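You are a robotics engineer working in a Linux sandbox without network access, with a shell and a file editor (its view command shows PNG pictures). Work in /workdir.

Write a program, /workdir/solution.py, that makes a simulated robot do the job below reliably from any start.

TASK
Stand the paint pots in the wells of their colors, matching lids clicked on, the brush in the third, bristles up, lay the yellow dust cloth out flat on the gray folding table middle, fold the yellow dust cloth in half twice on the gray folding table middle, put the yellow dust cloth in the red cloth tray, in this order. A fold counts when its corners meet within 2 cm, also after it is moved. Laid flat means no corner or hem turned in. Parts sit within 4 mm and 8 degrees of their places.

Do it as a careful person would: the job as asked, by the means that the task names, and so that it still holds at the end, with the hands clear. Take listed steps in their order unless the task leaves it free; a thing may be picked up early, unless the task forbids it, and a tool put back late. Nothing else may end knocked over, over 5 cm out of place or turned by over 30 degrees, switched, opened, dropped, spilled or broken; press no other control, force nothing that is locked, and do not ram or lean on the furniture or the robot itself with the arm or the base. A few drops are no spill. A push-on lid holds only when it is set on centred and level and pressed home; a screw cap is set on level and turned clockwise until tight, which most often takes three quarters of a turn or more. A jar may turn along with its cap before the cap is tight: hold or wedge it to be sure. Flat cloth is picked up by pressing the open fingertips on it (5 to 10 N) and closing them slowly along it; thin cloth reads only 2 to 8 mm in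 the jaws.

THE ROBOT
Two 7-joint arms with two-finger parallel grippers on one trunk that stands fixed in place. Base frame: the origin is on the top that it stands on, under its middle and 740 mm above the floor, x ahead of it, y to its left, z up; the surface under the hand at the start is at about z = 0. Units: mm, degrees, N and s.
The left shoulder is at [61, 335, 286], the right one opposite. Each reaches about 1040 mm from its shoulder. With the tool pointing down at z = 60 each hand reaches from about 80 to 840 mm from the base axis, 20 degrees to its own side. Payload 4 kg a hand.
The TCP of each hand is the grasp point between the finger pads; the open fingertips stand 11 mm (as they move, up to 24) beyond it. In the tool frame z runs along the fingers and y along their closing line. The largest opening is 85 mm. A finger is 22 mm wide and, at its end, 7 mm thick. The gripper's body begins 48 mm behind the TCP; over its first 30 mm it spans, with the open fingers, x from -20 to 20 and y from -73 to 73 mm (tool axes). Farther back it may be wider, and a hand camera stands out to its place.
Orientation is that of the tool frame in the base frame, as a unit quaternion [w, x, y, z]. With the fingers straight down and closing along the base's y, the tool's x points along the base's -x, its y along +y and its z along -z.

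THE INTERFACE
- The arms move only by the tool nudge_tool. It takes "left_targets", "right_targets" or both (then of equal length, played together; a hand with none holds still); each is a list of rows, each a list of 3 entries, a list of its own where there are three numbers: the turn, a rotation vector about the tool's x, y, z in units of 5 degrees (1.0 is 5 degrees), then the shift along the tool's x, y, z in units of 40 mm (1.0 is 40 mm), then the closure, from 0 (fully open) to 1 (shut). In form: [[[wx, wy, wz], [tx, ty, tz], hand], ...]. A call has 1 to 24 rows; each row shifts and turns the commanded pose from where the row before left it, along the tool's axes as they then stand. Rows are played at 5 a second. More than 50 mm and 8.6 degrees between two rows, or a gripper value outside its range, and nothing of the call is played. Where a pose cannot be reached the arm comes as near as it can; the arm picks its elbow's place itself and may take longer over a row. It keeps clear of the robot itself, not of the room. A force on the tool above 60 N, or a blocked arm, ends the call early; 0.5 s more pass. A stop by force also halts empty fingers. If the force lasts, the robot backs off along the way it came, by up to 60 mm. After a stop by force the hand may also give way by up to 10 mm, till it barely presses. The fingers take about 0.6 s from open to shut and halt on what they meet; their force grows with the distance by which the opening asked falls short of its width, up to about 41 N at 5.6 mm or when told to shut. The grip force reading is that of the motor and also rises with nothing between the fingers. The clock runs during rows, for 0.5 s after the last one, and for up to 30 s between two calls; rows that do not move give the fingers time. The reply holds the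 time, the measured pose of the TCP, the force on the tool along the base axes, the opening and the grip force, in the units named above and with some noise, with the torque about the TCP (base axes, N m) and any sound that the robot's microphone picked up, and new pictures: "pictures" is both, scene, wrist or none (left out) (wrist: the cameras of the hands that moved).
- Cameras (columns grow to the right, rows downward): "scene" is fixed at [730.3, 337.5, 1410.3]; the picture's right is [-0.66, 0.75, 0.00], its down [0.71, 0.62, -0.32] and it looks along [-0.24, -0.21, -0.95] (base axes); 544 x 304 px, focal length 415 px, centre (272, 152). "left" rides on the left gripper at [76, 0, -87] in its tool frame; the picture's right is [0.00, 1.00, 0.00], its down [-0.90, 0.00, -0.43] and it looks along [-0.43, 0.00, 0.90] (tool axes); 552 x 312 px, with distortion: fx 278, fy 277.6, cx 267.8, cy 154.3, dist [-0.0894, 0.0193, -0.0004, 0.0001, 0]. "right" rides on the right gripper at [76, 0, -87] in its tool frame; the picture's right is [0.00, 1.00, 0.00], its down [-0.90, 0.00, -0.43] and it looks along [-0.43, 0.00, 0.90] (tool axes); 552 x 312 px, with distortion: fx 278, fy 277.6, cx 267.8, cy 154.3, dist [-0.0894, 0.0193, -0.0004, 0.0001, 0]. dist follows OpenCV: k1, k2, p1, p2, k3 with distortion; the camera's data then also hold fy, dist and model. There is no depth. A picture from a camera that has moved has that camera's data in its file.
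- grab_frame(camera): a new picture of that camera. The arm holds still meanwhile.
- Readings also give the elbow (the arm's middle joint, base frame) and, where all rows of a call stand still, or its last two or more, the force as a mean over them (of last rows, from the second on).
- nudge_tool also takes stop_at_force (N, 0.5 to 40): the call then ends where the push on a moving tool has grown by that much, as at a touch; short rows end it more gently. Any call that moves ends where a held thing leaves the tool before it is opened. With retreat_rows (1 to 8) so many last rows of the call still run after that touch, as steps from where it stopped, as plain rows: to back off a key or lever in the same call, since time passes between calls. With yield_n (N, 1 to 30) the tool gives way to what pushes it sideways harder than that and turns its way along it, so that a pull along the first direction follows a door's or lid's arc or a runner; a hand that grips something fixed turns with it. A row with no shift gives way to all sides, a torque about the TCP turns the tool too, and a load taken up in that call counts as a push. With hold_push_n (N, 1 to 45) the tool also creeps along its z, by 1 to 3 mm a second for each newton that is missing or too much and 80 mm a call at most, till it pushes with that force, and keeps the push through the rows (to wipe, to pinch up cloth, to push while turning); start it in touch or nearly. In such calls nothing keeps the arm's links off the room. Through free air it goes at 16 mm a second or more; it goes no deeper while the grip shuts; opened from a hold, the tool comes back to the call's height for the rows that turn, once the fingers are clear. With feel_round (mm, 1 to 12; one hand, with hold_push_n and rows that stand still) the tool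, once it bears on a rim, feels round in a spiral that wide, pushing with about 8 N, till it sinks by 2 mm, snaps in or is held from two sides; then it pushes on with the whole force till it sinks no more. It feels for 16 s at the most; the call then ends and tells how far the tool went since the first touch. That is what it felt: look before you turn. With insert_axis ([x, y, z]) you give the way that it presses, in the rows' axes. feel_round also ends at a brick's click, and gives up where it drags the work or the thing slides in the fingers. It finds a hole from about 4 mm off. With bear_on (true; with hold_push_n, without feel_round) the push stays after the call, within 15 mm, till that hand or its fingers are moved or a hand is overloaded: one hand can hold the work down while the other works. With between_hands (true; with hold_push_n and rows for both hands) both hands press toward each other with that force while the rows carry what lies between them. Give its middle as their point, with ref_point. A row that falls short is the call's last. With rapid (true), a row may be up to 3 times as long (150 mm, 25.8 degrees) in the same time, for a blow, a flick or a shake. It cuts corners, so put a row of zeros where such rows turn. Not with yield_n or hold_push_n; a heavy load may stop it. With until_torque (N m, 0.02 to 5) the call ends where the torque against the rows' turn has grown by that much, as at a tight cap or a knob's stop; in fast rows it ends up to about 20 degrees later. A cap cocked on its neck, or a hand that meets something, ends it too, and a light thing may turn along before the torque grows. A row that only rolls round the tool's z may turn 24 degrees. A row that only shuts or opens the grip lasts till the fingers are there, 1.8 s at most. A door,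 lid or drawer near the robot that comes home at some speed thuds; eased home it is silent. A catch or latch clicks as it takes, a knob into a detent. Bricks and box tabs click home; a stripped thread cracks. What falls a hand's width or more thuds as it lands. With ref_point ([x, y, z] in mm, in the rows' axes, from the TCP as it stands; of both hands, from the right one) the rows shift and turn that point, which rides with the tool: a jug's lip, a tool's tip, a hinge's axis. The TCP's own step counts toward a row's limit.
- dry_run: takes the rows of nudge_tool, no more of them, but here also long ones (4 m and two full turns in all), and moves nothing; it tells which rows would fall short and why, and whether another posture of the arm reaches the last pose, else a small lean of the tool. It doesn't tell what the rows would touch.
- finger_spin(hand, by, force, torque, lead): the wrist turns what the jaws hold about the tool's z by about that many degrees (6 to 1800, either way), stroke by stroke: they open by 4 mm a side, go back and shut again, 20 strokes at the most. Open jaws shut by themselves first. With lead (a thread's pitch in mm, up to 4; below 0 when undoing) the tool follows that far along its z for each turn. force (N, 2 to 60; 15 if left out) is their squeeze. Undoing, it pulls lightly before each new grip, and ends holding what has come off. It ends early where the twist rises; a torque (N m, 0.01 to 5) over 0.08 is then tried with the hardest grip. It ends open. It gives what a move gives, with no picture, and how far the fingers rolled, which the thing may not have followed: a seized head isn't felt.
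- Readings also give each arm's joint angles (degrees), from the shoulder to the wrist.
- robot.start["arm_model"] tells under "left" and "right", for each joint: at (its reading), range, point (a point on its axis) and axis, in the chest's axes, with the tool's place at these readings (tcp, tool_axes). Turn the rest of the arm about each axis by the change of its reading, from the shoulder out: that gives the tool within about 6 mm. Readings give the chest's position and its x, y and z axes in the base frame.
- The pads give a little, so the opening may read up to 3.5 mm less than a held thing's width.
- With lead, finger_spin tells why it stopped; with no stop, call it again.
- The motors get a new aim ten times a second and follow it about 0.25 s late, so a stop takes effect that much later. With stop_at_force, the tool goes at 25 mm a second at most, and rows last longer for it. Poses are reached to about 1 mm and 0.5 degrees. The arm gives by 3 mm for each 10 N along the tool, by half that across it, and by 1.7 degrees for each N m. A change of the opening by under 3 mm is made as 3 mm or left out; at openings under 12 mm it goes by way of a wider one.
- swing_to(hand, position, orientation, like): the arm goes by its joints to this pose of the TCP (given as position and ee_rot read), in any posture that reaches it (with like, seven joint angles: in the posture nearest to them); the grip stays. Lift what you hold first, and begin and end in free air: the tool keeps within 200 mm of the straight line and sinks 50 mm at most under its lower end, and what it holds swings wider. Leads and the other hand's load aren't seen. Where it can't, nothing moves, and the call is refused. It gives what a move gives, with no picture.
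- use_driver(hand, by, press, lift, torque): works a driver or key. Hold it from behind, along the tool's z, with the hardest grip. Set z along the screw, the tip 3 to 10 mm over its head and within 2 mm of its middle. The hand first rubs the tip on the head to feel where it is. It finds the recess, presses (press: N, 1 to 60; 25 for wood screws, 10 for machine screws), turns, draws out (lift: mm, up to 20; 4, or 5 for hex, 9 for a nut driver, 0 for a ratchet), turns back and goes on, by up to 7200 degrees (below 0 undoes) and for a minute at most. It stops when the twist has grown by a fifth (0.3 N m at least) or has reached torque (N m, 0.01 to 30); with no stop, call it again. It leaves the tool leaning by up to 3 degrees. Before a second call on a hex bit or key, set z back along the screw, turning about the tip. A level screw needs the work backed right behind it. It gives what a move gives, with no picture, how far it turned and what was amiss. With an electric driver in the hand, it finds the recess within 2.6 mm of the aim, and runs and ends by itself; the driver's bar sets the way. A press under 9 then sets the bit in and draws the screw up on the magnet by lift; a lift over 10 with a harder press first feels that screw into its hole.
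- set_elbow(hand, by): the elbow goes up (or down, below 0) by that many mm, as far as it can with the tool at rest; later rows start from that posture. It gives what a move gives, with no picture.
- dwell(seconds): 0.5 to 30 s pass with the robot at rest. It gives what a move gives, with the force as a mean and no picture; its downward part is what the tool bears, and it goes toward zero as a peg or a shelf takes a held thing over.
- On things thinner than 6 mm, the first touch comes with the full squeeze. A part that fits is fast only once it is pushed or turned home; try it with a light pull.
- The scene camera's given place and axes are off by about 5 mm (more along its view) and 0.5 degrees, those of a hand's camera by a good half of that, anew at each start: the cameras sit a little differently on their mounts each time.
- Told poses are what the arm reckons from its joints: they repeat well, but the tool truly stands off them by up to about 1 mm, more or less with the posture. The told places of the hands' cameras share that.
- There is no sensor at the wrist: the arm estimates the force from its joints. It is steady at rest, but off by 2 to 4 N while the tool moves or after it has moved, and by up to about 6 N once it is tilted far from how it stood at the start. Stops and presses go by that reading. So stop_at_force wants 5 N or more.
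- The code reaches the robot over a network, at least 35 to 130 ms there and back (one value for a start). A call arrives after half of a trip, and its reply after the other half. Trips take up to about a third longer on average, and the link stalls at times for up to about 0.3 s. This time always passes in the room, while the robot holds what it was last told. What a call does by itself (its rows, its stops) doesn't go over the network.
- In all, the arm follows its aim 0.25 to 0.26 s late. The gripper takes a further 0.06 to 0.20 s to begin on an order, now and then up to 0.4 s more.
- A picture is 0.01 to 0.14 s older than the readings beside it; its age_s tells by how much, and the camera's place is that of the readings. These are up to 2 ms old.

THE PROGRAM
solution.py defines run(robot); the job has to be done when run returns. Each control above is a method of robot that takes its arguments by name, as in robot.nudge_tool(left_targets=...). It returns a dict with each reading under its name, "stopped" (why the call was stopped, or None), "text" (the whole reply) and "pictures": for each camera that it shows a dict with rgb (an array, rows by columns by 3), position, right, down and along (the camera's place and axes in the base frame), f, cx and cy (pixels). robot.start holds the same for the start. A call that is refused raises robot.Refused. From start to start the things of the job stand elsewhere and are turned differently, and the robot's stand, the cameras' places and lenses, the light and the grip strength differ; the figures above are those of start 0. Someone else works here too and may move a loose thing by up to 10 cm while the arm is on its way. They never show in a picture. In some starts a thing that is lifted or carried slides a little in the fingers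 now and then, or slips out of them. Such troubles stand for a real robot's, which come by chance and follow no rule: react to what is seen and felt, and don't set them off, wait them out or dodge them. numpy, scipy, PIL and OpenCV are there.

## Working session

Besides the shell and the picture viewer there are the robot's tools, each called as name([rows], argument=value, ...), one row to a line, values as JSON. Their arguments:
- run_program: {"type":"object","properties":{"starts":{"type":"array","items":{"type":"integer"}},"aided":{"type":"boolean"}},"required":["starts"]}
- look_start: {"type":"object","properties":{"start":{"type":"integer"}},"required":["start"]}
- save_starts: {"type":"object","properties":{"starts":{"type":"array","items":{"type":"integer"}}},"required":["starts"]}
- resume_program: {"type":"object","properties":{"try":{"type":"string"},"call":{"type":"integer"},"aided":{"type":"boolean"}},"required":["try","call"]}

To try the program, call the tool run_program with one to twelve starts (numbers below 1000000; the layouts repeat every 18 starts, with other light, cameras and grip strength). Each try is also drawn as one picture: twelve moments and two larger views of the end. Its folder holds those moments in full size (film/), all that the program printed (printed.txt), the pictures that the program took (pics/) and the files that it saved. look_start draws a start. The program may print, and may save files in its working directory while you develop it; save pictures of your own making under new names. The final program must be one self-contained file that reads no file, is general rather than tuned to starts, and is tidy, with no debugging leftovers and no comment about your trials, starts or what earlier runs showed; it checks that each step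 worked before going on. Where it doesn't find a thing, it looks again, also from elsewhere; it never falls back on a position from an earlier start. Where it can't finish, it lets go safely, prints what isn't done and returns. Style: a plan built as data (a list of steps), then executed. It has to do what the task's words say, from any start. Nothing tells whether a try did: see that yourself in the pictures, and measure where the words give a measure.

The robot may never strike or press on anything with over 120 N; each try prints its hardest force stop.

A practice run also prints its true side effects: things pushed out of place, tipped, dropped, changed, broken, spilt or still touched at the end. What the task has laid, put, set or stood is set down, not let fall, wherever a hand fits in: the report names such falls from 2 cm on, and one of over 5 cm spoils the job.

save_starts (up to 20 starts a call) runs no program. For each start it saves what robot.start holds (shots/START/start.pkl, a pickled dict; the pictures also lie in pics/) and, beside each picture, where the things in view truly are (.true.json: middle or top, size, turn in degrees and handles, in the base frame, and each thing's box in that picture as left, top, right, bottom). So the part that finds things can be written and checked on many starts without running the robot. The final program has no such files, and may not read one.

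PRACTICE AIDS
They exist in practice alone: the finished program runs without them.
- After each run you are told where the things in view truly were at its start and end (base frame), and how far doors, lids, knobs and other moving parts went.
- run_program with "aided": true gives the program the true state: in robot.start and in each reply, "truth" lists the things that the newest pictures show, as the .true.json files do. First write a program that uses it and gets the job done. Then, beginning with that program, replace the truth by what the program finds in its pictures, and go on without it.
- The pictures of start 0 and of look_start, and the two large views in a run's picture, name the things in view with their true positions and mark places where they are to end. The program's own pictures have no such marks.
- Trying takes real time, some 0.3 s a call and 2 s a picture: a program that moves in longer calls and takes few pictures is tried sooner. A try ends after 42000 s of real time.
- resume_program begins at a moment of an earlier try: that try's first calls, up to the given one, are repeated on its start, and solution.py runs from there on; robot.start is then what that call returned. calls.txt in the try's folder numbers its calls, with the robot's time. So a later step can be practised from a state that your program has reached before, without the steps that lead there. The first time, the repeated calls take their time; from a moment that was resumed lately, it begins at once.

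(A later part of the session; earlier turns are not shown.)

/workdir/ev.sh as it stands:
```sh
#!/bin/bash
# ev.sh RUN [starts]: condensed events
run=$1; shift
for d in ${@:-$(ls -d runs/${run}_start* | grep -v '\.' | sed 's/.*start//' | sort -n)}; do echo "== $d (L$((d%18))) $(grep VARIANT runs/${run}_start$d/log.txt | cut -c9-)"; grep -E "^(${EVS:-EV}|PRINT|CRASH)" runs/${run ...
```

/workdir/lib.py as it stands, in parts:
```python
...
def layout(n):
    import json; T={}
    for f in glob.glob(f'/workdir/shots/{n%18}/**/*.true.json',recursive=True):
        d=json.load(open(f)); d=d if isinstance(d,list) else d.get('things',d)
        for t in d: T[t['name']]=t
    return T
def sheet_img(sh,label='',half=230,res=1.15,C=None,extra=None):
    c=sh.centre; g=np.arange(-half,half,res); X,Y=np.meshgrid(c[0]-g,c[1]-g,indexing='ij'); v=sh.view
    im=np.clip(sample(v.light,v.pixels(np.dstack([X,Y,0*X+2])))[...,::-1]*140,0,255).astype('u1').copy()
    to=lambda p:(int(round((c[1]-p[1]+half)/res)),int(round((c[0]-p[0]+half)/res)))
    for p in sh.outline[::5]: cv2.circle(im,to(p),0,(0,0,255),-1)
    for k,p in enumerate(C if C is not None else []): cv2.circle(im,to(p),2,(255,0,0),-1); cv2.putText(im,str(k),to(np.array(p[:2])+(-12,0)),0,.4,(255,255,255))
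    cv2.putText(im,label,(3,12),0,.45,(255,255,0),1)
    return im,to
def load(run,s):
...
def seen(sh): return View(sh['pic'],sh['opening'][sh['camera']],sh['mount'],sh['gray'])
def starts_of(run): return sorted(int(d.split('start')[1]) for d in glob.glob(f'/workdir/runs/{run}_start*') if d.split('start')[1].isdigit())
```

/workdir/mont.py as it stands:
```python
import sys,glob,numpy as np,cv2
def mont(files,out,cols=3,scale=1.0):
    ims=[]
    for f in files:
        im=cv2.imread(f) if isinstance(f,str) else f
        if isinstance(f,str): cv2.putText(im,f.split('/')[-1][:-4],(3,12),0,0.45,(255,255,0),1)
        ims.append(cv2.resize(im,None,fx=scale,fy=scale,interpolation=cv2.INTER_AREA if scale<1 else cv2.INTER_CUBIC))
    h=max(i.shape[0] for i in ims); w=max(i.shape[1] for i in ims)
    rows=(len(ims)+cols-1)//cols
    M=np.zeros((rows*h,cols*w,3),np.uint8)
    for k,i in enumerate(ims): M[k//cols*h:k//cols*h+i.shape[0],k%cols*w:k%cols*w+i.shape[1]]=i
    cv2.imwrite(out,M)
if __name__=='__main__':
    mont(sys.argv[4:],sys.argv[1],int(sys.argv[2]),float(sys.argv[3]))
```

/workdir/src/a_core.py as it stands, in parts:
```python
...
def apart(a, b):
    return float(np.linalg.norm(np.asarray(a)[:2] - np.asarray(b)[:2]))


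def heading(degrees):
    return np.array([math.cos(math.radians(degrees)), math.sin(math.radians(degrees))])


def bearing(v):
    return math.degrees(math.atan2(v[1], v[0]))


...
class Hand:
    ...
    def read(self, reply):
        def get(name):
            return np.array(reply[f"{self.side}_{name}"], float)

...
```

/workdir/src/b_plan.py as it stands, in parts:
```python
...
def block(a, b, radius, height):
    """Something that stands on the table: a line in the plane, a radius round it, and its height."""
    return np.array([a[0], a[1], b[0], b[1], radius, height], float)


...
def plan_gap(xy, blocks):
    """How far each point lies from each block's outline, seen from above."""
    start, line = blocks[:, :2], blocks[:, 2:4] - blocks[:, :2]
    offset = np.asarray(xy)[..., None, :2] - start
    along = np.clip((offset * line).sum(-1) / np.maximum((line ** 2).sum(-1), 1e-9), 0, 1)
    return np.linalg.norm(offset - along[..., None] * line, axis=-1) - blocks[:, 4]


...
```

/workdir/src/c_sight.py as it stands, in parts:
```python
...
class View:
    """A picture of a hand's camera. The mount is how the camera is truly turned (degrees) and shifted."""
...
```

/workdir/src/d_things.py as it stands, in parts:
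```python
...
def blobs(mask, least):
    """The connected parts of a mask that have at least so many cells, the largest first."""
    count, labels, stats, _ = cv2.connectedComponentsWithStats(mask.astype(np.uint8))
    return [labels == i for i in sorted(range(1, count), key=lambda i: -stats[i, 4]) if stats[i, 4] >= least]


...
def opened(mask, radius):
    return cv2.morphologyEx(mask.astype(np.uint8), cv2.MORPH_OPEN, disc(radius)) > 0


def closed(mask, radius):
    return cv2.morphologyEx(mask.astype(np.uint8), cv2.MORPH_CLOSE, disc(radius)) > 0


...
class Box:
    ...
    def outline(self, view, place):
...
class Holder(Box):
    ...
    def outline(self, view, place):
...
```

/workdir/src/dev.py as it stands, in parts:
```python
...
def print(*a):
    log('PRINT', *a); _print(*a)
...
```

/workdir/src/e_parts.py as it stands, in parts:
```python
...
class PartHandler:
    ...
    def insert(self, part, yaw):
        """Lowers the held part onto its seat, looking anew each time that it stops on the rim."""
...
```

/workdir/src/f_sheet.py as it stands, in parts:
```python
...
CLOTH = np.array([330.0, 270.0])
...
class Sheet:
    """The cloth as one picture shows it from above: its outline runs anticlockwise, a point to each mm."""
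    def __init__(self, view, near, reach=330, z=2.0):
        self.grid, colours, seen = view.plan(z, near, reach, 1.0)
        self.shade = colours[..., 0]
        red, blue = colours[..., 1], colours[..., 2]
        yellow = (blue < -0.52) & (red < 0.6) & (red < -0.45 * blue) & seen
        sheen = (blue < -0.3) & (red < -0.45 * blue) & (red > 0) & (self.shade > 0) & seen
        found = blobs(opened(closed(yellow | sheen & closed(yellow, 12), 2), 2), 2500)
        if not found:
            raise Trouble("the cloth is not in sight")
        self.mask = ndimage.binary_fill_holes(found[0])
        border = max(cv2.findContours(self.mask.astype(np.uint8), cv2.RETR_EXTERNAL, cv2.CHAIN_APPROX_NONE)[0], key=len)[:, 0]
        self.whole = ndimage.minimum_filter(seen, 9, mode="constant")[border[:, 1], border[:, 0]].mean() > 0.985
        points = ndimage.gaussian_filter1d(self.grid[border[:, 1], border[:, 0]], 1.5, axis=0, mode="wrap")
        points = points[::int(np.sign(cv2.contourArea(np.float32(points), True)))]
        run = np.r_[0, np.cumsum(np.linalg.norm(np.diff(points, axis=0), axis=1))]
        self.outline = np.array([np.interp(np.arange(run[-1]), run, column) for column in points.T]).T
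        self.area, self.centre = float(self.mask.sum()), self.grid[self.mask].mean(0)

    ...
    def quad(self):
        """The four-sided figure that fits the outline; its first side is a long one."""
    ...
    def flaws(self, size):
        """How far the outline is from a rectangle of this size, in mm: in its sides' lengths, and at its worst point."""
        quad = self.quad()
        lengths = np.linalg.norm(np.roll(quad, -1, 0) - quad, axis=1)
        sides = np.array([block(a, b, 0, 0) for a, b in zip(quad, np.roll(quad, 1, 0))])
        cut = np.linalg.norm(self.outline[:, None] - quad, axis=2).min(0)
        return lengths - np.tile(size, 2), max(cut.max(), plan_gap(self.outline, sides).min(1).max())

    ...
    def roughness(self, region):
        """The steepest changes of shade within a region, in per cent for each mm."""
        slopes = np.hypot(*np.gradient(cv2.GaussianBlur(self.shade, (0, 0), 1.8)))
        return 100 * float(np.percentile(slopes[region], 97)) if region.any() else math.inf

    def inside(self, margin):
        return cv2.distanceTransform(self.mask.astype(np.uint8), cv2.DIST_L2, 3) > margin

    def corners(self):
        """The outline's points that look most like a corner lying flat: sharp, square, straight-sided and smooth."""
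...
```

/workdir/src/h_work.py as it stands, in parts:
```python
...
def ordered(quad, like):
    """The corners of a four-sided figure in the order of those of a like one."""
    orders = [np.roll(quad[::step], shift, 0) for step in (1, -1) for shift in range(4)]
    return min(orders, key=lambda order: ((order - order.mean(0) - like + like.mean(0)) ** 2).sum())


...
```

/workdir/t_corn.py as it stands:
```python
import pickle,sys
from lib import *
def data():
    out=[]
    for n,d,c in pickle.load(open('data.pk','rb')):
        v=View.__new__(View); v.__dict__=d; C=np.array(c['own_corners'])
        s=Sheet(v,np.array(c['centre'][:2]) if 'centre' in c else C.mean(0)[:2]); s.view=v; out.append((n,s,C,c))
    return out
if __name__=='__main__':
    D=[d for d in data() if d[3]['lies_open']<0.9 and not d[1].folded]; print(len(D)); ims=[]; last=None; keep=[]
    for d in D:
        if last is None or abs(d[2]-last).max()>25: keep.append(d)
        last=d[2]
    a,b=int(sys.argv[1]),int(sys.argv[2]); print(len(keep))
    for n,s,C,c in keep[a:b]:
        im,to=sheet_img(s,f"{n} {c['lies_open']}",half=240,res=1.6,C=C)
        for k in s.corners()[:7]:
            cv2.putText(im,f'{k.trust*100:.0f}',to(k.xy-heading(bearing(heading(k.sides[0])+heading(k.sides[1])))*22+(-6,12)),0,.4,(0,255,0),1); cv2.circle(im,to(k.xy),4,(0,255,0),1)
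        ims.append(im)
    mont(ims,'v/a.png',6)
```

```bash
cd /workdir && cat > /tmp/w.py <<'E'
import sys; sys.path.insert(0,'/workdir')
from lib import *
for run in ('016','017','018','019'):
    for s in starts_of(run):
        try: S=load(run,s)
        except Exception as e: continue
        out=[]; prev=None
        for sh in S:
            c=sh['truth'].get('yellow dust cloth')
            if not c: continue
            C=np.array(c['own_corners']); d=lambda i,j:np.linalg.norm(C[i]-C[j])
            if c['lies_open']>=.95 and min(d(0,3),d(1,2))>315:
                k=tuple(int(round(d(*p))) for p in((0,1),(2,3),(0,3),(1,2),(0,2),(1,3)))
                if k!=prev:
                    prev=k; txt=''
                    if sh['tag'] in('laid',) or 'lay_flat' in sh['tag']:
                        v=seen(sh); t=Sheet(v,np.array(c['centre'][:2])); q=ordered(t.quad(),C[:,:2]); txt=f" vis {apart(q[0],q[1]):.0f}/{apart(q[2],q[3]):.0f} worst {t.flaws(CLOTH)[1]:.0f}"
                    out.append(f"{sh['n']}:{c['lies_open']} {k}{txt}")
        if out: print(run,s,s%18,' | '.join(out))
E
python3 /tmp/w.py; python3 - <<'E'
import json,glob
for f in glob.glob('/workdir/shots/3/**/*.true.json',recursive=True)[:1]:
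    d=json.load(open(f)); d=d if isinstance(d,list) else d.get('things',d)
    for t in d:
        if 'cloth' in t['name'] or 'middle' in t['name']: print(t)
E
```

```text
016 120 12 16:0.97 (270, 262, 325, 318, 412, 423) | 18:0.97 (270, 265, 326, 318, 412, 425)
016 192 12 12:0.98 (272, 253, 321, 322, 425, 405) | 14:0.98 (272, 254, 321, 322, 425, 405)
017 20 2 42:0.95 (272, 248, 328, 328, 425, 412)
017 25 7 67:0.95 (274, 252, 334, 326, 427, 416)
017 45 9 40:0.97 (272, 268, 331, 318, 425, 419) | 42:0.98 (272, 267, 335, 322, 428, 422)
018 6 6 10:1.0 (271, 273, 335, 329, 431, 427) vis 271/271 worst 37
018 12 12 10:0.98 (274, 255, 337, 330, 422, 429) vis 273/268 worst 33
019 6 6 10:1.0 (272, 275, 336, 326, 432, 427) vis 272/271 worst 17
019 12 12 10:0.99 (273, 278, 333, 318, 426, 427) vis 271/266 worst 33 | 14:1.0 (273, 279, 331, 335, 431, 434) vis 275/275 worst 8
019 24 6 10:1.0 (271, 275, 336, 330, 433, 428) vis 270/272 worst 25
019 28 10 10:0.98 (269, 266, 337, 332, 429, 428) vis 271/272 worst 17
019 42 6 10:0.97 (272, 265, 337, 331, 430, 427) vis 272/271 worst 24
019 46 10 10:0.99 (271, 274, 334, 331, 432, 428) vis 270/273 worst 30
019 48 12 10:0.98 (273, 275, 334, 318, 424, 427) vis 270/267 worst 26 | 14:1.0 (273, 276, 332, 333, 429, 434) vis 274/273 worst 11
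019 64 10 10:1.0 (269, 273, 336, 331, 431, 429) vis 270/272 worst 22
019 66 12 10:1.0 (272, 273, 334, 329, 429, 429) vis 268/273 worst 27
019 82 10 10:1.0 (269, 272, 337, 332, 430, 431) vis 269/274 worst 27
019 84 12 10:1.0 (271, 273, 331, 330, 428, 428) vis 267/274 worst 30
{'name': 'yellow dust cloth', 'centre': [299.0, -15.0, 22.0], 'corners': [[414.0, -102.0, 22.0], [326.0, 53.0, 11.0], [207.0, 53.0, 1.0], [223.0, -98.0, 2.0]], 'top_z': 71.0, 'own_corners': [[340.0, 35.0, 1.0], [207.0, 53.0, 1.0], [223.0, -98.0, 2.0], [419.0, -72.0, 36.0]], 'lies_open': 0.32, 'box': [231, 90, 305, 138]}
{'name': 'gray folding table middle', 'top': [250.0, 50.0, 0.0], 'size': [400.0, 400.0], 'yaw': 180.0}
{'name': 'red cloth tray inside', 'top': [528.0, -96.0, 4.0], 'size': [214.0, 184.0], 'yaw': 177.0}
{'name': 'red cloth tray', 'centre': [528.0, -96.0, 15.0], 'size': [225.0, 195.0, 30.0], 'yaw': 177.0, 'tilt': 0, 'foot_top_z': [0.0, 30.0], 'box': [168, 112, 252, 195]}
```

```bash
cd /workdir && cat t_first.py; python3 - <<'E'
import pickle
D=pickle.load(open('/workdir/data.pk','rb')); print(len(D)); print([n for n,_,_ in D][:200])
E
./ev.sh 017 | grep -E "==|stretch" | cut -c1-120 | head -70
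```

```text
from t_corn import *
D=data(); first={}
for d in D:
    run,rest=d[0].split('/'); s=int(rest.split(':')[0])
    if abs(np.array(layout(s)['yellow dust cloth']['own_corners'])-d[2]).max()<12: first.setdefault(s%18,[]).append(d)
if __name__=='__main__':
    ims=[]
    for L in sorted(first):
        n,s,C,c=first[L][0]
        im,to=sheet_img(s,f"{L} {n}",half=175,res=1.0,C=C)
        for k in s.corners()[:7]:
            cv2.putText(im,f'{k.trust*100:.0f}',to(k.xy-heading(bearing(heading(k.sides[0])+heading(k.sides[1])))*14+(-6,8)),0,.45,(0,255,0),1); cv2.circle(im,to(k.xy),4,(0,255,0),1)
        ims.append(im)
    mont(ims,'v/a.png',5); print(sorted(first))
143
['015/0:41', '015/0:42', '015/0:44', '015/0:46', '015/0:47', '015/0:48', '015/0:49', '015/0:50', '015/1:34', '015/1:35', '015/1:36', '015/1:38', '015/1:39', '015/1:40', '015/1:41', '015/1:42', '015/1:44', '015/1:45', '015/2:33', '015/2:34', '015/2:35', '015/2:38', '015/2:39', '015/2:42', '015/2:45', '015/2:48', '015/2:50', '015/3:33', '015/3:34', '015/3:35', '015/3:38', '015/3:39', '015/3:42', '015/3:45', '015/3:47', '015/3:48', '015/3:51', '015/4:38', '015/4:40', '015/4:41', '015/4:43', '015/4:45', '015/4:47', '015/4:49', '015/4:51', '015/5:33', '015/5:37', '015/5:38', '015/5:39', '015/5:40', '015/5:42', '015/5:44', '015/5:45', '015/7:36', '015/7:37', '015/7:38', '015/7:40', '015/7:41', '015/7:42', '015/7:44', '015/7:45', '015/7:47', '015/8:34', '015/8:36', '015/8:40', '015/8:41', '015/8:44', '015/8:51', '015/8:54', '015/8:57', '015/8:59', '015/8:67', '015/9:34', '015/9:35', '015/9:36', '015/9:37', '015/9:38', '015/9:40', '015/9:41', '015/9:42', '015/9:43', '015/9:45', '015/12:33', '015/12:34', '015/12:36', '015/12:40', '015/12:41', '015/12:44', '015/12:45', '015/12:48', '015/12:51', '015/13:33', '015/13:34',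 '015/13:35', '015/13:36', '015/13:37', '015/13:40', '015/13:41', '015/13:42', '015/13:45', '015/13:46', '015/13:47', '015/16:33', '015/16:34', '015/16:36', '015/16:37', '015/16:38', '015/16:39', '015/16:40', '015/16:42', '015/16:43', '015/16:44', '015/16:47', '016/12:7', '016/12:22', '016/28:7', '016/28:17', '016/46:22', '016/48:17', '016/64:17', '016/84:22', '016/120:20', '016/138:22', '016/138:24', '016/138:44', '016/156:22', '016/156:43', '016/174:17', '016/192:17', '016/210:22', '016/210:44', '005/0', '005/1', '005/3', '005/4', '005/5', '005/6', '005/7', '005/10', '005/11', '005/12', '005/15', '005/16']
== 18 (L0) (40, 30, 9) (40, 8) ((64, 76, 85), 10)
200 stretch [2.5, 2.8] span 199 stopped in row 13 (r | n38 open 0.12 top 396 z [93, 106, 367, 363] 03:271 12:266 01:239 
253 stretch [3.1, 2.8] span 220 stopped in row 5 (le | n48 open 0.1 top 399 z [92, 108, 377, 363] 03:272 12:269 01:239 2
== 19 (L1) (50, 34, 9) (40, 8) ((85, 64, 54), 10)
188 stretch [2.4, 2.4] span 248 stopped in row 22 (r | n37 open 0.07 top 395 z [93, 98, 362, 364] 03:272 12:264 01:253 2
336 stretch [4.0, 2.8] span 255 stopped in row 11 (r | n57 open 0.14 top 401 z [380, 176, 176, 385] 03:295 12:302 01:206
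421 stretch [2.4, 2.8] span 297 stopped in row 13 (l | n70 open 0.09 top 397 z [157, 364, 362, 194] 03:312 12:334 01:207
== 20 (L2) (40, 30, 9) (64, 8) ((54, 76, 64), 10)
190 stretch [2.7, 2.7] span 253 stopped in row 20 (r | n37 open 0.07 top 395 z [93, 97, 363, 362] 03:269 12:266 01:262 2
== 21 (L3) (50, 34, 9) (64, 8) ((64, 76, 85), 10)
190 stretch [8.4, 2.4] span 252 stopped in row 24 (r | n37 open 0.12 top 402 z [206, 344, 362, 166] 03:219 12:302 01:143
== 22 (L4) (40, 30, 9) (40, 8) ((85, 64, 54), 10)
234 stretch [2.6, 3.5] span 328 stopped in row 9 (ri | n41 open 0.18 top 401 z [204, 352, 250, 370] 02:54
284 stretch [3.2, 3.8] span 163 stopped in row 3 (ri | n50 open 0.17 top 412 z [377, 290, 411, 188] 02:42
338 stretch [3.5, 2.9] span 258 stopped in row 11 (r | n59 open 0.21 top 400 z [185, 314, 271, 352] 03:208 12:157 01:219
396 stretch [3.5, 2.9] span 255 stopped in row 13 (l | n69 open 0.16 top 399 z [368, 314, 392, 157] 03:258 12:155 01:240
== 25 (L7) (40, 30, 9) (64, 8) ((64, 76, 85), 10)
217 stretch [2.6, 2.6] span 397  | n39 open 0.26 top 396 z [216, 377, 254, 364] 03:322 12:297 01:218 23:219 02:146 13:43
== 26 (L8) (50, 34, 9) (64, 8) ((85, 64, 54), 10)
194 stretch [2.3, 3.4] span 194 stopped in row 14 (r | n40 open 0.11 top 420 z [98, 100, 366, 365] 03:268 12:266 01:212 
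337 stretch [2.3, 1.9] span 202 stopped in row 4 (ri | n64 open 0.09 top 397 z [91, 96, 378, 344] 03:254 12:284 01:216 2
== 29 (L11) (50, 34, 9) (64, 8) ((54, 76, 64), 10)
192 stretch [2.4, 4.9] span 345 stopped in row 10 (l | n37 open 0.17 top 417 z [230, 369, 255, 364] 03:303 12:199 01:157
244 stretch [4.1, 3.2] span 201 stopped in row 6 (le | n46 open 0.17 top 409 z [370, 373, 385, 138] 02:34
425 stretch [2.4, 2.7] span 316 stopped in row 11 (l | n67 open 0.15 top 421 z [214, 358, 270, 344] 03:286 12:194 01:155
== 31 (L13) (50, 34, 9) (40, 8) ((64, 76, 85), 10)
209 stretch [2.4, 2.8] span 244 stopped in row 22 (r | n44 open 0.1 top 396 z [106, 139, 360, 366] 03:264 12:221 01:248 
== 34 (L16) (40, 30, 9) (64, 8) ((85, 64, 54), 10)
197 stretch [0.0, 2.4] span 293 stopped in row 7 (ri | n38 open 0.15 top 396 z [170, 73, 178, 382] 02:30
245 stretch [2.4, 4.1] span 313 stopped in row 19 (l | n47 open 0.15 top 423 z [253, 348, 244, 382] 03:248 12:144 01:99 
304 stretch [2.4, 2.8] span 270 stopped in row 21 (l | n57 open 0.11 top 396 z [161, 340, 366, 162] 03:273 12:278 01:180
414 stretch [4.1, 2.4] span 215 stopped in row 4 (ri | n74 open 0.09 top 395 z [93, 102, 359, 366] 03:275 12:259 01:236 
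466 stretch [2.4, 2.4] span 219 stopped in row 4 (ri | n84 open 0.1 top 395 z [92, 104, 350, 368] 03:277 12:248 01:239 2
== 41 (L5) (50, 34, 9) (40, 8) ((54, 76, 64), 10)
201 stretch [2.1, 2.1] span 375 stopped in row 19 (l | n38 open 0.17 top 402 z [190, 353, 257, 346] 03:286 12:261 01:235
248 stretch [2.4, 3.1] span 269 stopped in row 6 (le | n47 open 0.17 top 404 z [364, 161, 347, 350] 03:269 12:208 01:208
327 stretch [2.4, 2.1] span 193 stopped in row 4 (ri | n59 open 0.14 top 401 z [377, 365, 100, 100] 03:277 12:267 01:238
== 45 (L9) (40, 30, 9) (40, 8) ((54, 76, 64), 10)
190 stretch [2.7, 2.7] span 248 stopped in row 21 (l | n37 open 0.1 top 397 z [95, 97, 375, 371] 03:277 12:279 01:250 23
407 stretch [1.9, 6.5] span 86  | n70 open 0.24 top 51 z [5, 8, 9, 7] 12:15 01:5 02:19
```

```bash
cd /workdir && cat t_corn.py | head -20; cat > t_heaps.py <<'E'
"""collects one good top view of each layout's heap -> heaps.pk"""
from lib import *
H={}
for run in ('019','017','015'):
    for s in starts_of(run):
        C0=np.array(layout(s)['yellow dust cloth']['own_corners'])
        for sh in load(run,s):
            c=sh['truth'].get('yellow dust cloth')
            if c and sh['camera']=='left' and abs(np.array(c['own_corners'])-C0).max()<12 and sh['pic']['position'][2]>380 and ('laid' in sh['tag'] or 'see' in sh['tag']):
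                v=seen(sh); t=Sheet(v,np.array(c['centre'][:2]))
                if t.whole: H.setdefault(s%18,[]).append((f'{run}/{s}:{sh["n"]}',v.__dict__,c))
for n,d,c in pickle.load(open('data.pk','rb')):
    s=int(n.split('/')[1].split(':')[0])
    if n.startswith('005') and s%18 not in H: H[s%18]=[(n,d,c)]
pickle.dump(H,open('heaps.pk','wb')); print({k:len(v) for k,v in sorted(H.items())})
E
python3 t_heaps.py
```

```text
import pickle,sys
from lib import *
def data():
    out=[]
    for n,d,c in pickle.load(open('data.pk','rb')):
        v=View.__new__(View); v.__dict__=d; C=np.array(c['own_corners'])
        s=Sheet(v,np.array(c['centre'][:2]) if 'centre' in c else C.mean(0)[:2]); s.view=v; out.append((n,s,C,c))
    return out
if __name__=='__main__':
    D=[d for d in data() if d[3]['lies_open']<0.9 and not d[1].folded]; print(len(D)); ims=[]; last=None; keep=[]
    for d in D:
        if last is None or abs(d[2]-last).max()>25: keep.append(d)
        last=d[2]
    a,b=int(sys.argv[1]),int(sys.argv[2]); print(len(keep))
    for n,s,C,c in keep[a:b]:
        im,to=sheet_img(s,f"{n} {c['lies_open']}",half=240,res=1.6,C=C)
        for k in s.corners()[:7]:
            cv2.putText(im,f'{k.trust*100:.0f}',to(k.xy-heading(bearing(heading(k.sides[0])+heading(k.sides[1])))*22+(-6,12)),0,.4,(0,255,0),1); cv2.circle(im,to(k.xy),4,(0,255,0),1)
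        ims.append(im)
    mont(ims,'v/a.png',6)
{0: 2, 1: 2, 2: 2, 3: 2, 4: 3, 5: 2, 6: 4, 7: 2, 8: 2, 9: 2, 10: 4, 11: 1, 12: 6, 13: 2, 15: 1, 16: 3}
```

```bash
cd /workdir && cat > t_hv.py <<'E'
import sys
from lib import *
H=pickle.load(open('heaps.pk','rb')); ims=[]
def sheet_of(d,c):
    v=View.__new__(View); v.__dict__=d; s=Sheet(v,np.array(c['centre'][:2])); s.view=v; return s
if __name__=='__main__':
  for L in [int(a) for a in sys.argv[1:]] or sorted(H):
    n,d,c=H[L][0]; s=sheet_of(d,c)
    im,to=sheet_img(s,f"{L} {n} z{[int(p[2]) for p in c['own_corners']]}",half=170,res=0.85,C=c['own_corners'])
    for k in s.corners()[:7]:
        cv2.putText(im,f'{k.trust*100:.0f}',to(k.xy-heading(bearing(heading(k.sides[0])+heading(k.sides[1])))*14+(-6,8)),0,.45,(0,255,0),1); cv2.circle(im,to(k.xy),4,(0,255,0),1)
    ims.append(im)
  mont(ims,'v/a.png',4)
E
python3 t_hv.py
```

```text
(no output)
```

View /workdir/v/a.png

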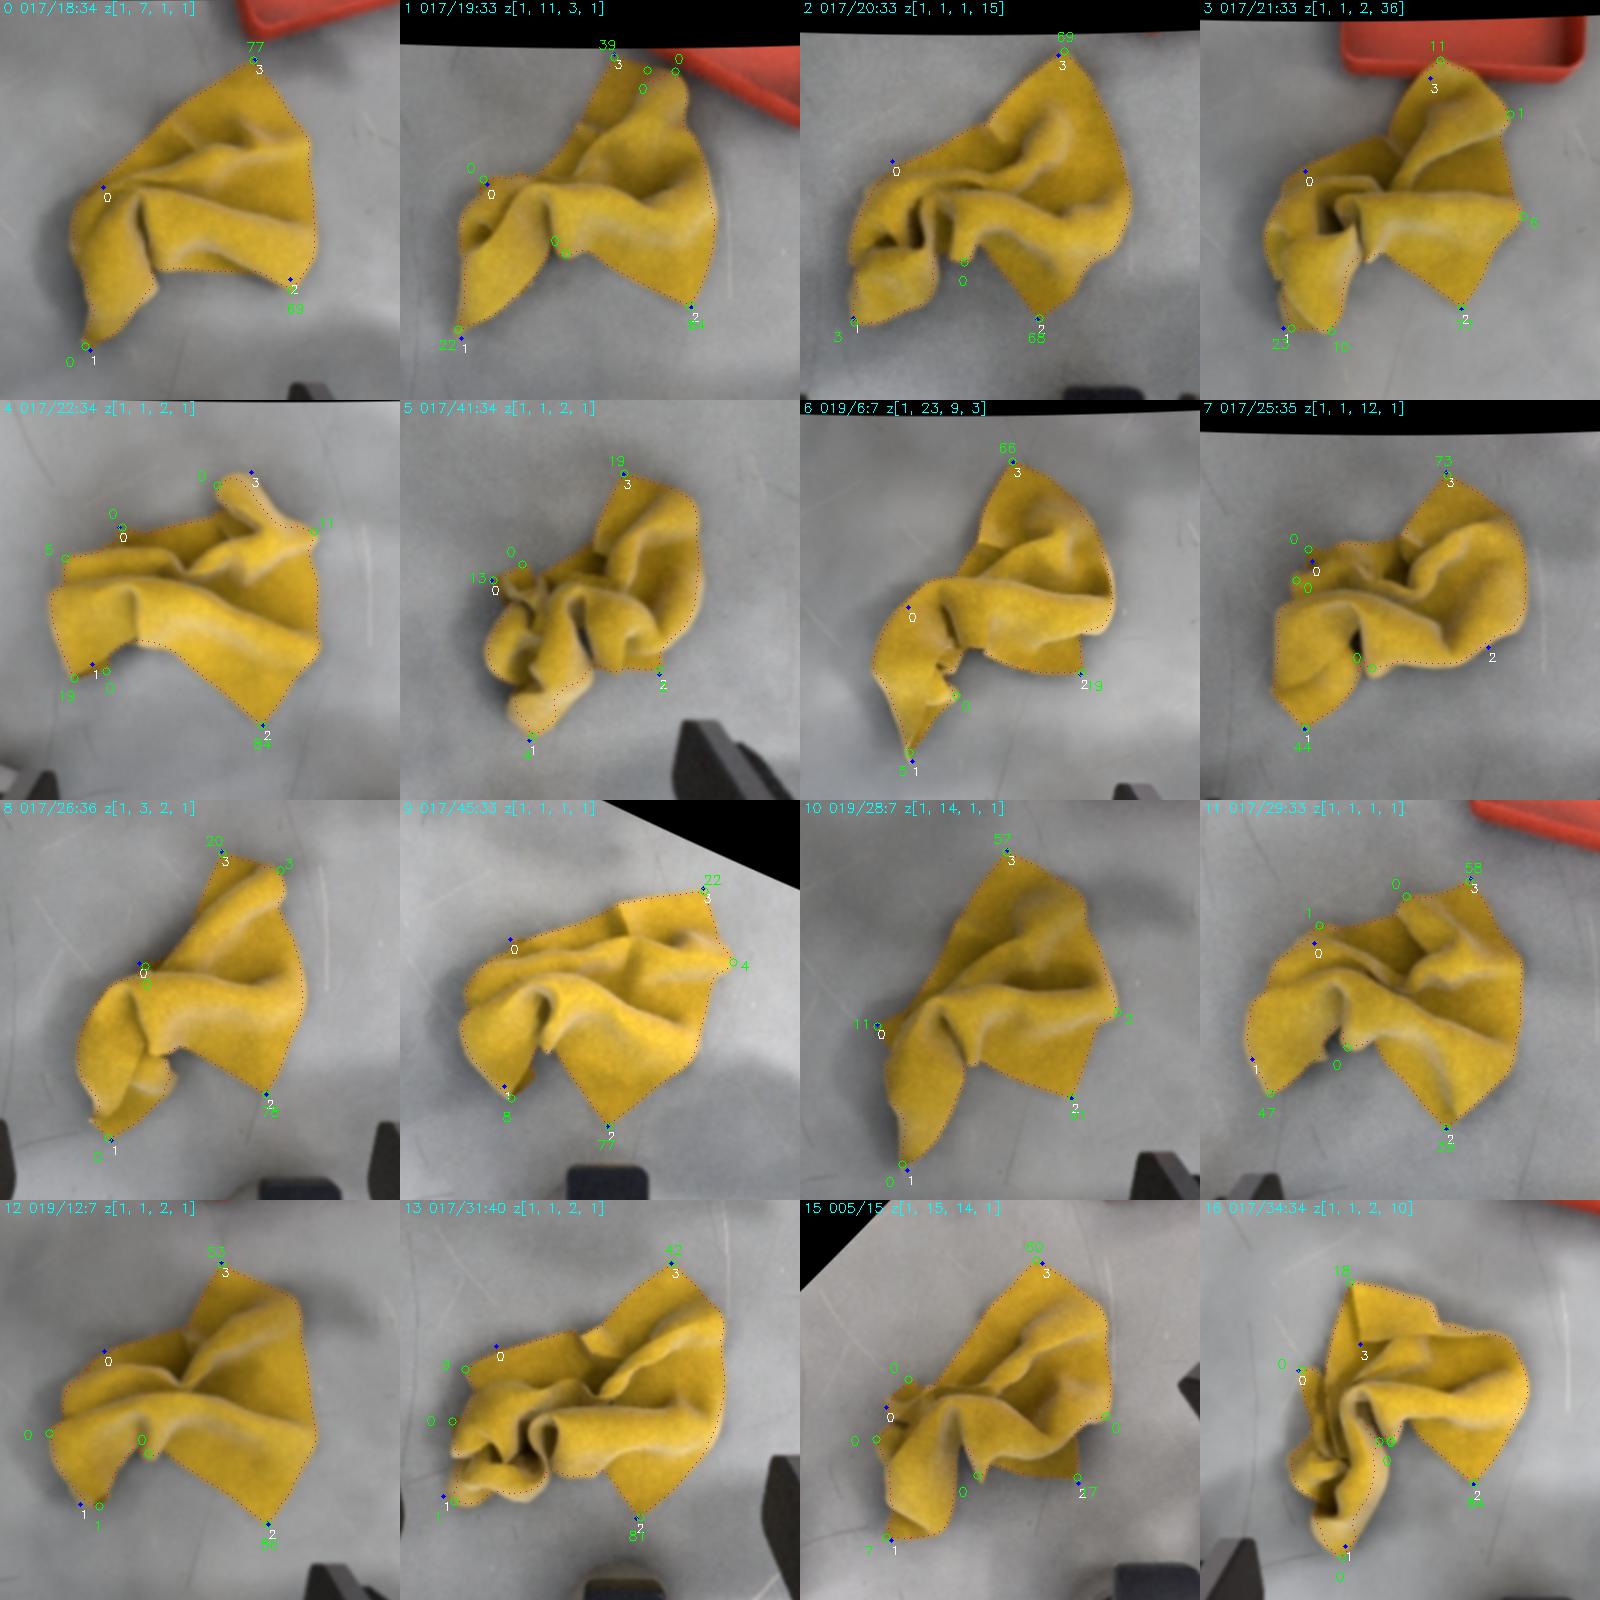

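```bash
cd /workdir && cp -r src old/src_019 && python3 - <<'E'
import re
p='src/f_sheet.py'; s=open(p).read()
s=s.replace('''        sheen = (blue < -0.3) & (red < -0.45 * blue) & (red > 0) & (self.shade > 0) & seen
        found = blobs(opened(closed(yellow | sheen & closed(yellow, 12), 2), 2), 2500)
''','''        sheen = (blue < -0.27) & (red < -0.5 * blue) & (red > 0) & (self.shade > 0) & seen
        sheen &= closed(yellow, 12) | closed(yellow | opened(sheen & ~yellow, 4), 5)
        found = blobs(opened(closed(yellow | sheen, 2), 2), 2500)
''')
open(p,'w').write(s)
E
cat > t_flat.py <<'E'
import sys
from lib import *
for run in sys.argv[1:]:
    for s in starts_of(run):
        for sh in load(run,s):
            c=sh['truth'].get('yellow dust cloth')
            if not c or c['lies_open']<.86 or sh['camera']!='left' or sh['pic']['position'][2]<400 or abs(sh['pic']['along'][2])<.9: continue
            t=Sheet(seen(sh),np.array(c['centre'][:2]))
            if not t.whole: continue
            C=np.array(c['own_corners']); d=lambda i,j:int(round(np.linalg.norm(C[i]-C[j])))
            q=ordered(t.quad(),C[:,:2]); L=[int(round(apart(q[i],q[j]))) for i,j in((0,1),(2,3),(0,3),(1,2))]
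            sides=np.array([block(a,b,0,0) for a,b in zip(q,np.roll(q,1,0))]); cut=np.linalg.norm(t.outline[:,None]-q,axis=2).min(0)
            far=np.linalg.norm(t.outline[:,None]-q,axis=2).min(1)>12
            print(run,f"{s}:{sh['n']}",c['lies_open'],'top',int(c['top_z']),'true',[d(*p) for p in((0,1),(2,3),(0,3),(1,2))],'vis',L,'err',np.linalg.norm(q-C[:,:2],axis=1).round().astype(int),'cut',cut.round().astype(int),f'stray {plan_gap(t.outline[far],sides).min(1).max():.1f} share {t.area/89100:.3f} rough {t.roughness(t.inside(7)):.1f} diag {apart(q[0],q[2])-apart(q[1],q[3]):.0f}')
E
python3 t_flat.py 017 018 019
```

```text
017 18:44 0.96 top 17 true [257, 224, 335, 308] vis [275, 259, 331, 326] err [ 0 25 28  8] cut [ 3 18 28  6] stray 23.2 share 0.974 rough 1.3 diag -16
017 18:54 0.97 top 23 true [273, 252, 334, 313] vis [275, 266, 329, 324] err [ 1  4  8 17] cut [ 4  8 13 12] stray 10.6 share 0.989 rough 1.0 diag -3
017 18:58 0.93 top 14 true [272, 254, 317, 314] vis [264, 259, 317, 320] err [5 9 4 8] cut [1 9 0 9] stray 6.4 share 0.938 rough 1.1 diag -35
017 18:61 0.93 top 14 true [272, 254, 317, 314] vis [264, 260, 318, 319] err [5 8 4 8] cut [1 8 0 9] stray 6.7 share 0.941 rough 1.2 diag -35
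017 19:42 0.91 top 19 true [271, 233, 303, 322] vis [271, 271, 300, 307] err [ 1  5 23 26] cut [4 5 6 1] stray 15.7 share 0.932 rough 1.1 diag 9
017 19:76 0.95 top 21 true [273, 235, 309, 326] vis [270, 262, 329, 326] err [ 2  6  4 39] cut [ 5  3  0 20] stray 16.2 share 0.979 rough 1.3 diag 9
017 20:43 0.95 top 16 true [272, 248, 328, 328] vis [266, 274, 308, 312] err [ 8  1 21 18] cut [3 6 6 3] stray 15.8 share 0.950 rough 1.1 diag 5
017 20:51 0.93 top 18 true [269, 272, 330, 271] vis [270, 274, 310, 297] err [24 26  5  4] cut [5 0 5 4] stray 15.7 share 0.933 rough 1.1 diag 12
017 20:59 0.91 top 20 true [274, 258, 301, 297] vis [273, 272, 296, 291] err [11 13 22 16] cut [4 4 2 4] stray 17.4 share 0.915 rough 1.3 diag -2
017 20:74 0.86 top 19 true [271, 266, 242, 289] vis [274, 273, 267, 293] err [11 16 14 16] cut [7 5 2 1] stray 13.6 share 0.862 rough 1.3 diag 17
017 20:82 0.9 top 17 true [274, 273, 274, 283] vis [269, 273, 292, 301] err [15 15  4  4] cut [2 1 4 5] stray 4.1 share 0.906 rough 1.1 diag 8
017 21:56 0.91 top 28 true [267, 227, 298, 331] vis [274, 276, 282, 326] err [ 7  1 13 40] cut [11  4 12  2] stray 13.1 share 0.930 rough 3.0 diag 34
017 21:63 0.9 top 32 true [243, 265, 288, 333] vis [265, 280, 293, 312] err [ 8 28  3 19] cut [1 8 7 9] stray 19.2 share 0.932 rough 1.2 diag -9
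017 21:71 0.86 top 23 true [204, 261, 325, 305] vis [232, 243, 338, 304] err [ 8 24 36 19] cut [11  9  1 12] stray 28.8 share 0.864 rough 2.0 diag 14
017 21:79 0.87 top 33 true [224, 270, 295, 331] vis [224, 268, 313, 334] err [30 30  6 13] cut [ 1 23 10  7] stray 28.8 share 0.875 rough 1.9 diag -14
017 25:52 0.86 top 23 true [275, 260, 335, 227] vis [278, 260, 315, 257] err [ 6  4 29 33] cut [10  0  5  8] stray 21.5 share 0.875 rough 1.7 diag 5
017 25:60 0.98 top 14 true [260, 275, 334, 296] vis [274, 275, 333, 315] err [ 1 27  3  2] cut [ 4 13  3  5] stray 9.6 share 0.995 rough 1.0 diag 14
017 25:68 0.95 top 20 true [274, 252, 334, 326] vis [273, 273, 310, 306] err [ 2  2 23 26] cut [3 6 2 3] stray 19.2 share 0.964 rough 1.5 diag 7
017 25:76 0.94 top 18 true [257, 271, 333, 312] vis [271, 277, 309, 300] err [26 13  4  3] cut [3 4 9 6] stray 22.4 share 0.949 rough 1.6 diag 9
017 26:53 0.89 top 15 true [258, 221, 335, 302] vis [240, 239, 329, 331] err [ 3 42 20  2] cut [2 7 3 3] stray 13.3 share 0.898 rough 1.0 diag -4
017 26:70 0.87 top 20 true [208, 207, 277, 332] vis [241, 237, 317, 336] err [34  1  6 54] cut [ 3  3  7 17] stray 13.4 share 0.870 rough 1.1 diag 29
017 26:77 0.87 top 21 true [269, 229, 326, 296] vis [242, 238, 333, 326] err [ 2 37  6 12] cut [2 2 5 8] stray 23.2 share 0.899 rough 1.4 diag 3
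017 31:50 0.93 top 15 true [258, 266, 331, 279] vis [268, 276, 331, 290] err [ 3 22  5  9] cut [ 4 14  1 10] stray 10.1 share 0.948 rough 1.4 diag -20
017 31:58 0.89 top 24 true [272, 272, 294, 329] vis [239, 248, 323, 330] err [37  3  7 35] cut [1 7 9 2] stray 30.8 share 0.913 rough 1.3 diag 4
017 31:65 0.88 top 30 true [248, 241, 274, 334] vis [254, 255, 294, 342] err [23  2  9  8] cut [11  5 11  5] stray 17.8 share 0.902 rough 1.9 diag 51
017 31:72 0.9 top 30 true [256, 261, 330, 271] vis [265, 226, 337, 323] err [ 2 23 54 14] cut [ 5 10  2  8] stray 38.3 share 0.917 rough 1.8 diag -21
017 31:81 0.92 top 18 true [271, 271, 301, 325] vis [255, 245, 328, 338] err [22 10  5 35] cut [ 3 11  7  5] stray 23.8 share 0.947 rough 1.4 diag 13
017 31:89 0.96 top 18 true [274, 275, 313, 331] vis [260, 258, 326, 334] err [15  2  2 19] cut [3 6 3 6] stray 14.9 share 0.971 rough 1.3 diag 11
017 34:70 0.88 top 26 true [240, 200, 332, 300] vis [242, 236, 333, 328] err [ 2 29 34  2] cut [4 8 3 3] stray 7.9 share 0.889 rough 1.4 diag -8
017 34:80 0.87 top 25 true [239, 201, 331, 273] vis [238, 239, 334, 324] err [ 1 32 44  3] cut [ 4  9 10  2] stray 8.6 share 0.885 rough 1.3 diag -7
017 41:65 0.94 top 19 true [254, 277, 320, 304] vis [258, 272, 328, 322] err [ 2 18  2  7] cut [ 3 22  5  9] stray 21.1 share 0.960 rough 1.9 diag 9
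017 41:72 0.91 top 19 true [256, 271, 300, 314] vis [265, 264, 306, 317] err [ 6  6  5 12] cut [ 6 10  7  3] stray 14.2 share 0.922 rough 2.4 diag 39
017 45:42 0.98 top 6 true [272, 267, 335, 322] vis [270, 271, 327, 328] err [2 6 3 9] cut [2 7 2 7] stray 4.2 share 1.002 rough 1.1 diag 0
018 2:11 0.86 top 19 true [273, 262, 294, 288] vis [271, 274, 287, 284] err [ 1  6 12 10] cut [3 7 6 7] stray 15.4 share 0.871 rough 2.8 diag -4
018 6:11 1.0 top 6 true [271, 273, 335, 329] vis [271, 272, 333, 334] err [1 6 2 3] cut [4 8 2 3] stray 5.3 share 1.017 rough 1.0 diag 0
018 6:17 0.9 top 19 true [274, 261, 299, 275] vis [274, 270, 308, 292] err [ 1  6 14 20] cut [ 4  8  9 17] stray 13.0 share 0.912 rough 2.1 diag -13
018 6:24 0.93 top 20 true [275, 239, 291, 334] vis [276, 279, 276, 337] err [ 0  3  4 37] cut [4 6 7 1] stray 6.2 share 0.949 rough 1.0 diag 47
018 12:11 0.98 top 18 true [274, 255, 337, 330] vis [273, 270, 335, 316] err [ 1  4 20  4] cut [4 6 9 6] stray 12.9 share 0.989 rough 0.9 diag -17
018 12:25 0.86 top 18 true [274, 272, 273, 271] vis [277, 266, 290, 282] err [ 2  3 11 16] cut [6 6 3 1] stray 6.4 share 0.872 rough 1.3 diag 4
018 14:10 0.86 top 24 true [274, 272, 270, 290] vis [275, 265, 272, 299] err [1 3 6 5] cut [5 7 9 2] stray 7.7 share 0.865 rough 4.1 diag 17
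018 15:17 0.88 top 19 true [274, 274, 265, 305] vis [276, 264, 272, 310] err [ 2  4  3 11] cut [4 7 6 6] stray 7.2 share 0.882 rough 3.2 diag 19
018 24:24 0.87 top 24 true [274, 268, 270, 303] vis [276, 273, 279, 300] err [ 0  3  5 10] cut [4 6 2 3] stray 7.0 share 0.895 rough 2.2 diag 15
018 28:22 0.86 top 31 true [241, 277, 288, 302] vis [267, 276, 285, 287] err [ 9 27  6  1] cut [ 2 10  7  6] stray 18.6 share 0.874 rough 2.0 diag -5
018 46:11 0.86 top 25 true [273, 272, 287, 279] vis [273, 267, 285, 283] err [3 3 8 3] cut [4 7 1 5] stray 8.1 share 0.867 rough 3.0 diag -4
019 6:11 1.0 top 12 true [272, 275, 336, 326] vis [271, 271, 335, 330] err [0 4 5 2] cut [4 7 0 4] stray 3.3 share 1.015 rough 1.0 diag -2
019 12:11 0.99 top 11 true [273, 278, 333, 318] vis [270, 267, 335, 324] err [2 7 8 2] cut [4 7 2 4] stray 4.3 share 0.997 rough 0.9 diag -9
019 12:15 1.0 top 8 true [273, 279, 331, 335] vis [276, 274, 328, 332] err [1 2 3 4] cut [4 4 2 2] stray 2.8 share 1.024 rough 0.9 diag -4
019 24:11 1.0 top 6 true [271, 275, 336, 330] vis [269, 273, 333, 332] err [1 5 4 4] cut [4 7 1 3] stray 3.9 share 1.016 rough 0.9 diag 1
019 28:11 0.98 top 17 true [269, 266, 337, 332] vis [270, 272, 317, 337] err [ 1  5  1 21] cut [3 6 4 3] stray 15.2 share 0.997 rough 0.9 diag 11
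019 42:11 0.97 top 17 true [272, 265, 337, 331] vis [271, 272, 335, 307] err [ 3  2 26  2] cut [4 7 0 4] stray 25.9 share 0.985 rough 1.0 diag -22
019 46:11 0.99 top 8 true [271, 274, 334, 331] vis [269, 273, 329, 335] err [3 3 1 3] cut [3 7 4 3] stray 3.8 share 1.015 rough 0.8 diag 1
019 48:11 0.98 top 11 true [273, 275, 334, 318] vis [269, 269, 336, 325] err [3 6 4 2] cut [3 7 3 4] stray 3.9 share 1.000 rough 1.0 diag -9
019 48:15 1.0 top 7 true [273, 276, 332, 333] vis [274, 274, 333, 330] err [1 5 1 2] cut [5 2 3 2] stray 3.5 share 1.024 rough 1.0 diag 0
019 60:11 0.92 top 18 true [256, 261, 336, 288] vis [274, 260, 316, 309] err [ 2 33 14 23] cut [ 5 23  6  8] stray 16.9 share 0.937 rough 1.7 diag 0
019 60:15 0.93 top 16 true [250, 274, 269, 304] vis [275, 275, 289, 327] err [25 24  2  1] cut [ 1 13  2  4] stray 9.3 share 0.951 rough 1.1 diag -21
019 60:19 0.99 top 15 true [261, 277, 331, 314] vis [274, 270, 331, 335] err [ 6 22  5  3] cut [10 17  2  3] stray 14.9 share 1.014 rough 0.9 diag 2
019 60:23 0.9 top 20 true [249, 278, 322, 261] vis [274, 276, 304, 280] err [20 29  1  2] cut [1 1 2 2] stray 14.7 share 0.907 rough 1.2 diag 25
019 64:11 1.0 top 6 true [269, 273, 336, 331] vis [269, 272, 331, 334] err [2 4 1 4] cut [3 7 2 2] stray 3.7 share 1.015 rough 0.9 diag -1
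019 66:11 1.0 top 8 true [272, 273, 334, 329] vis [267, 275, 333, 330] err [5 3 3 4] cut [3 5 2 4] stray 4.2 share 1.012 rough 0.9 diag -5
019 82:11 1.0 top 7 true [269, 272, 337, 332] vis [269, 274, 330, 333] err [2 3 3 5] cut [3 6 3 3] stray 3.1 share 1.016 rough 0.9 diag -2
019 84:11 1.0 top 7 true [271, 273, 331, 330] vis [266, 275, 330, 332] err [4 5 4 3] cut [2 6 5 1] stray 2.8 share 1.011 rough 0.8 diag -1
```

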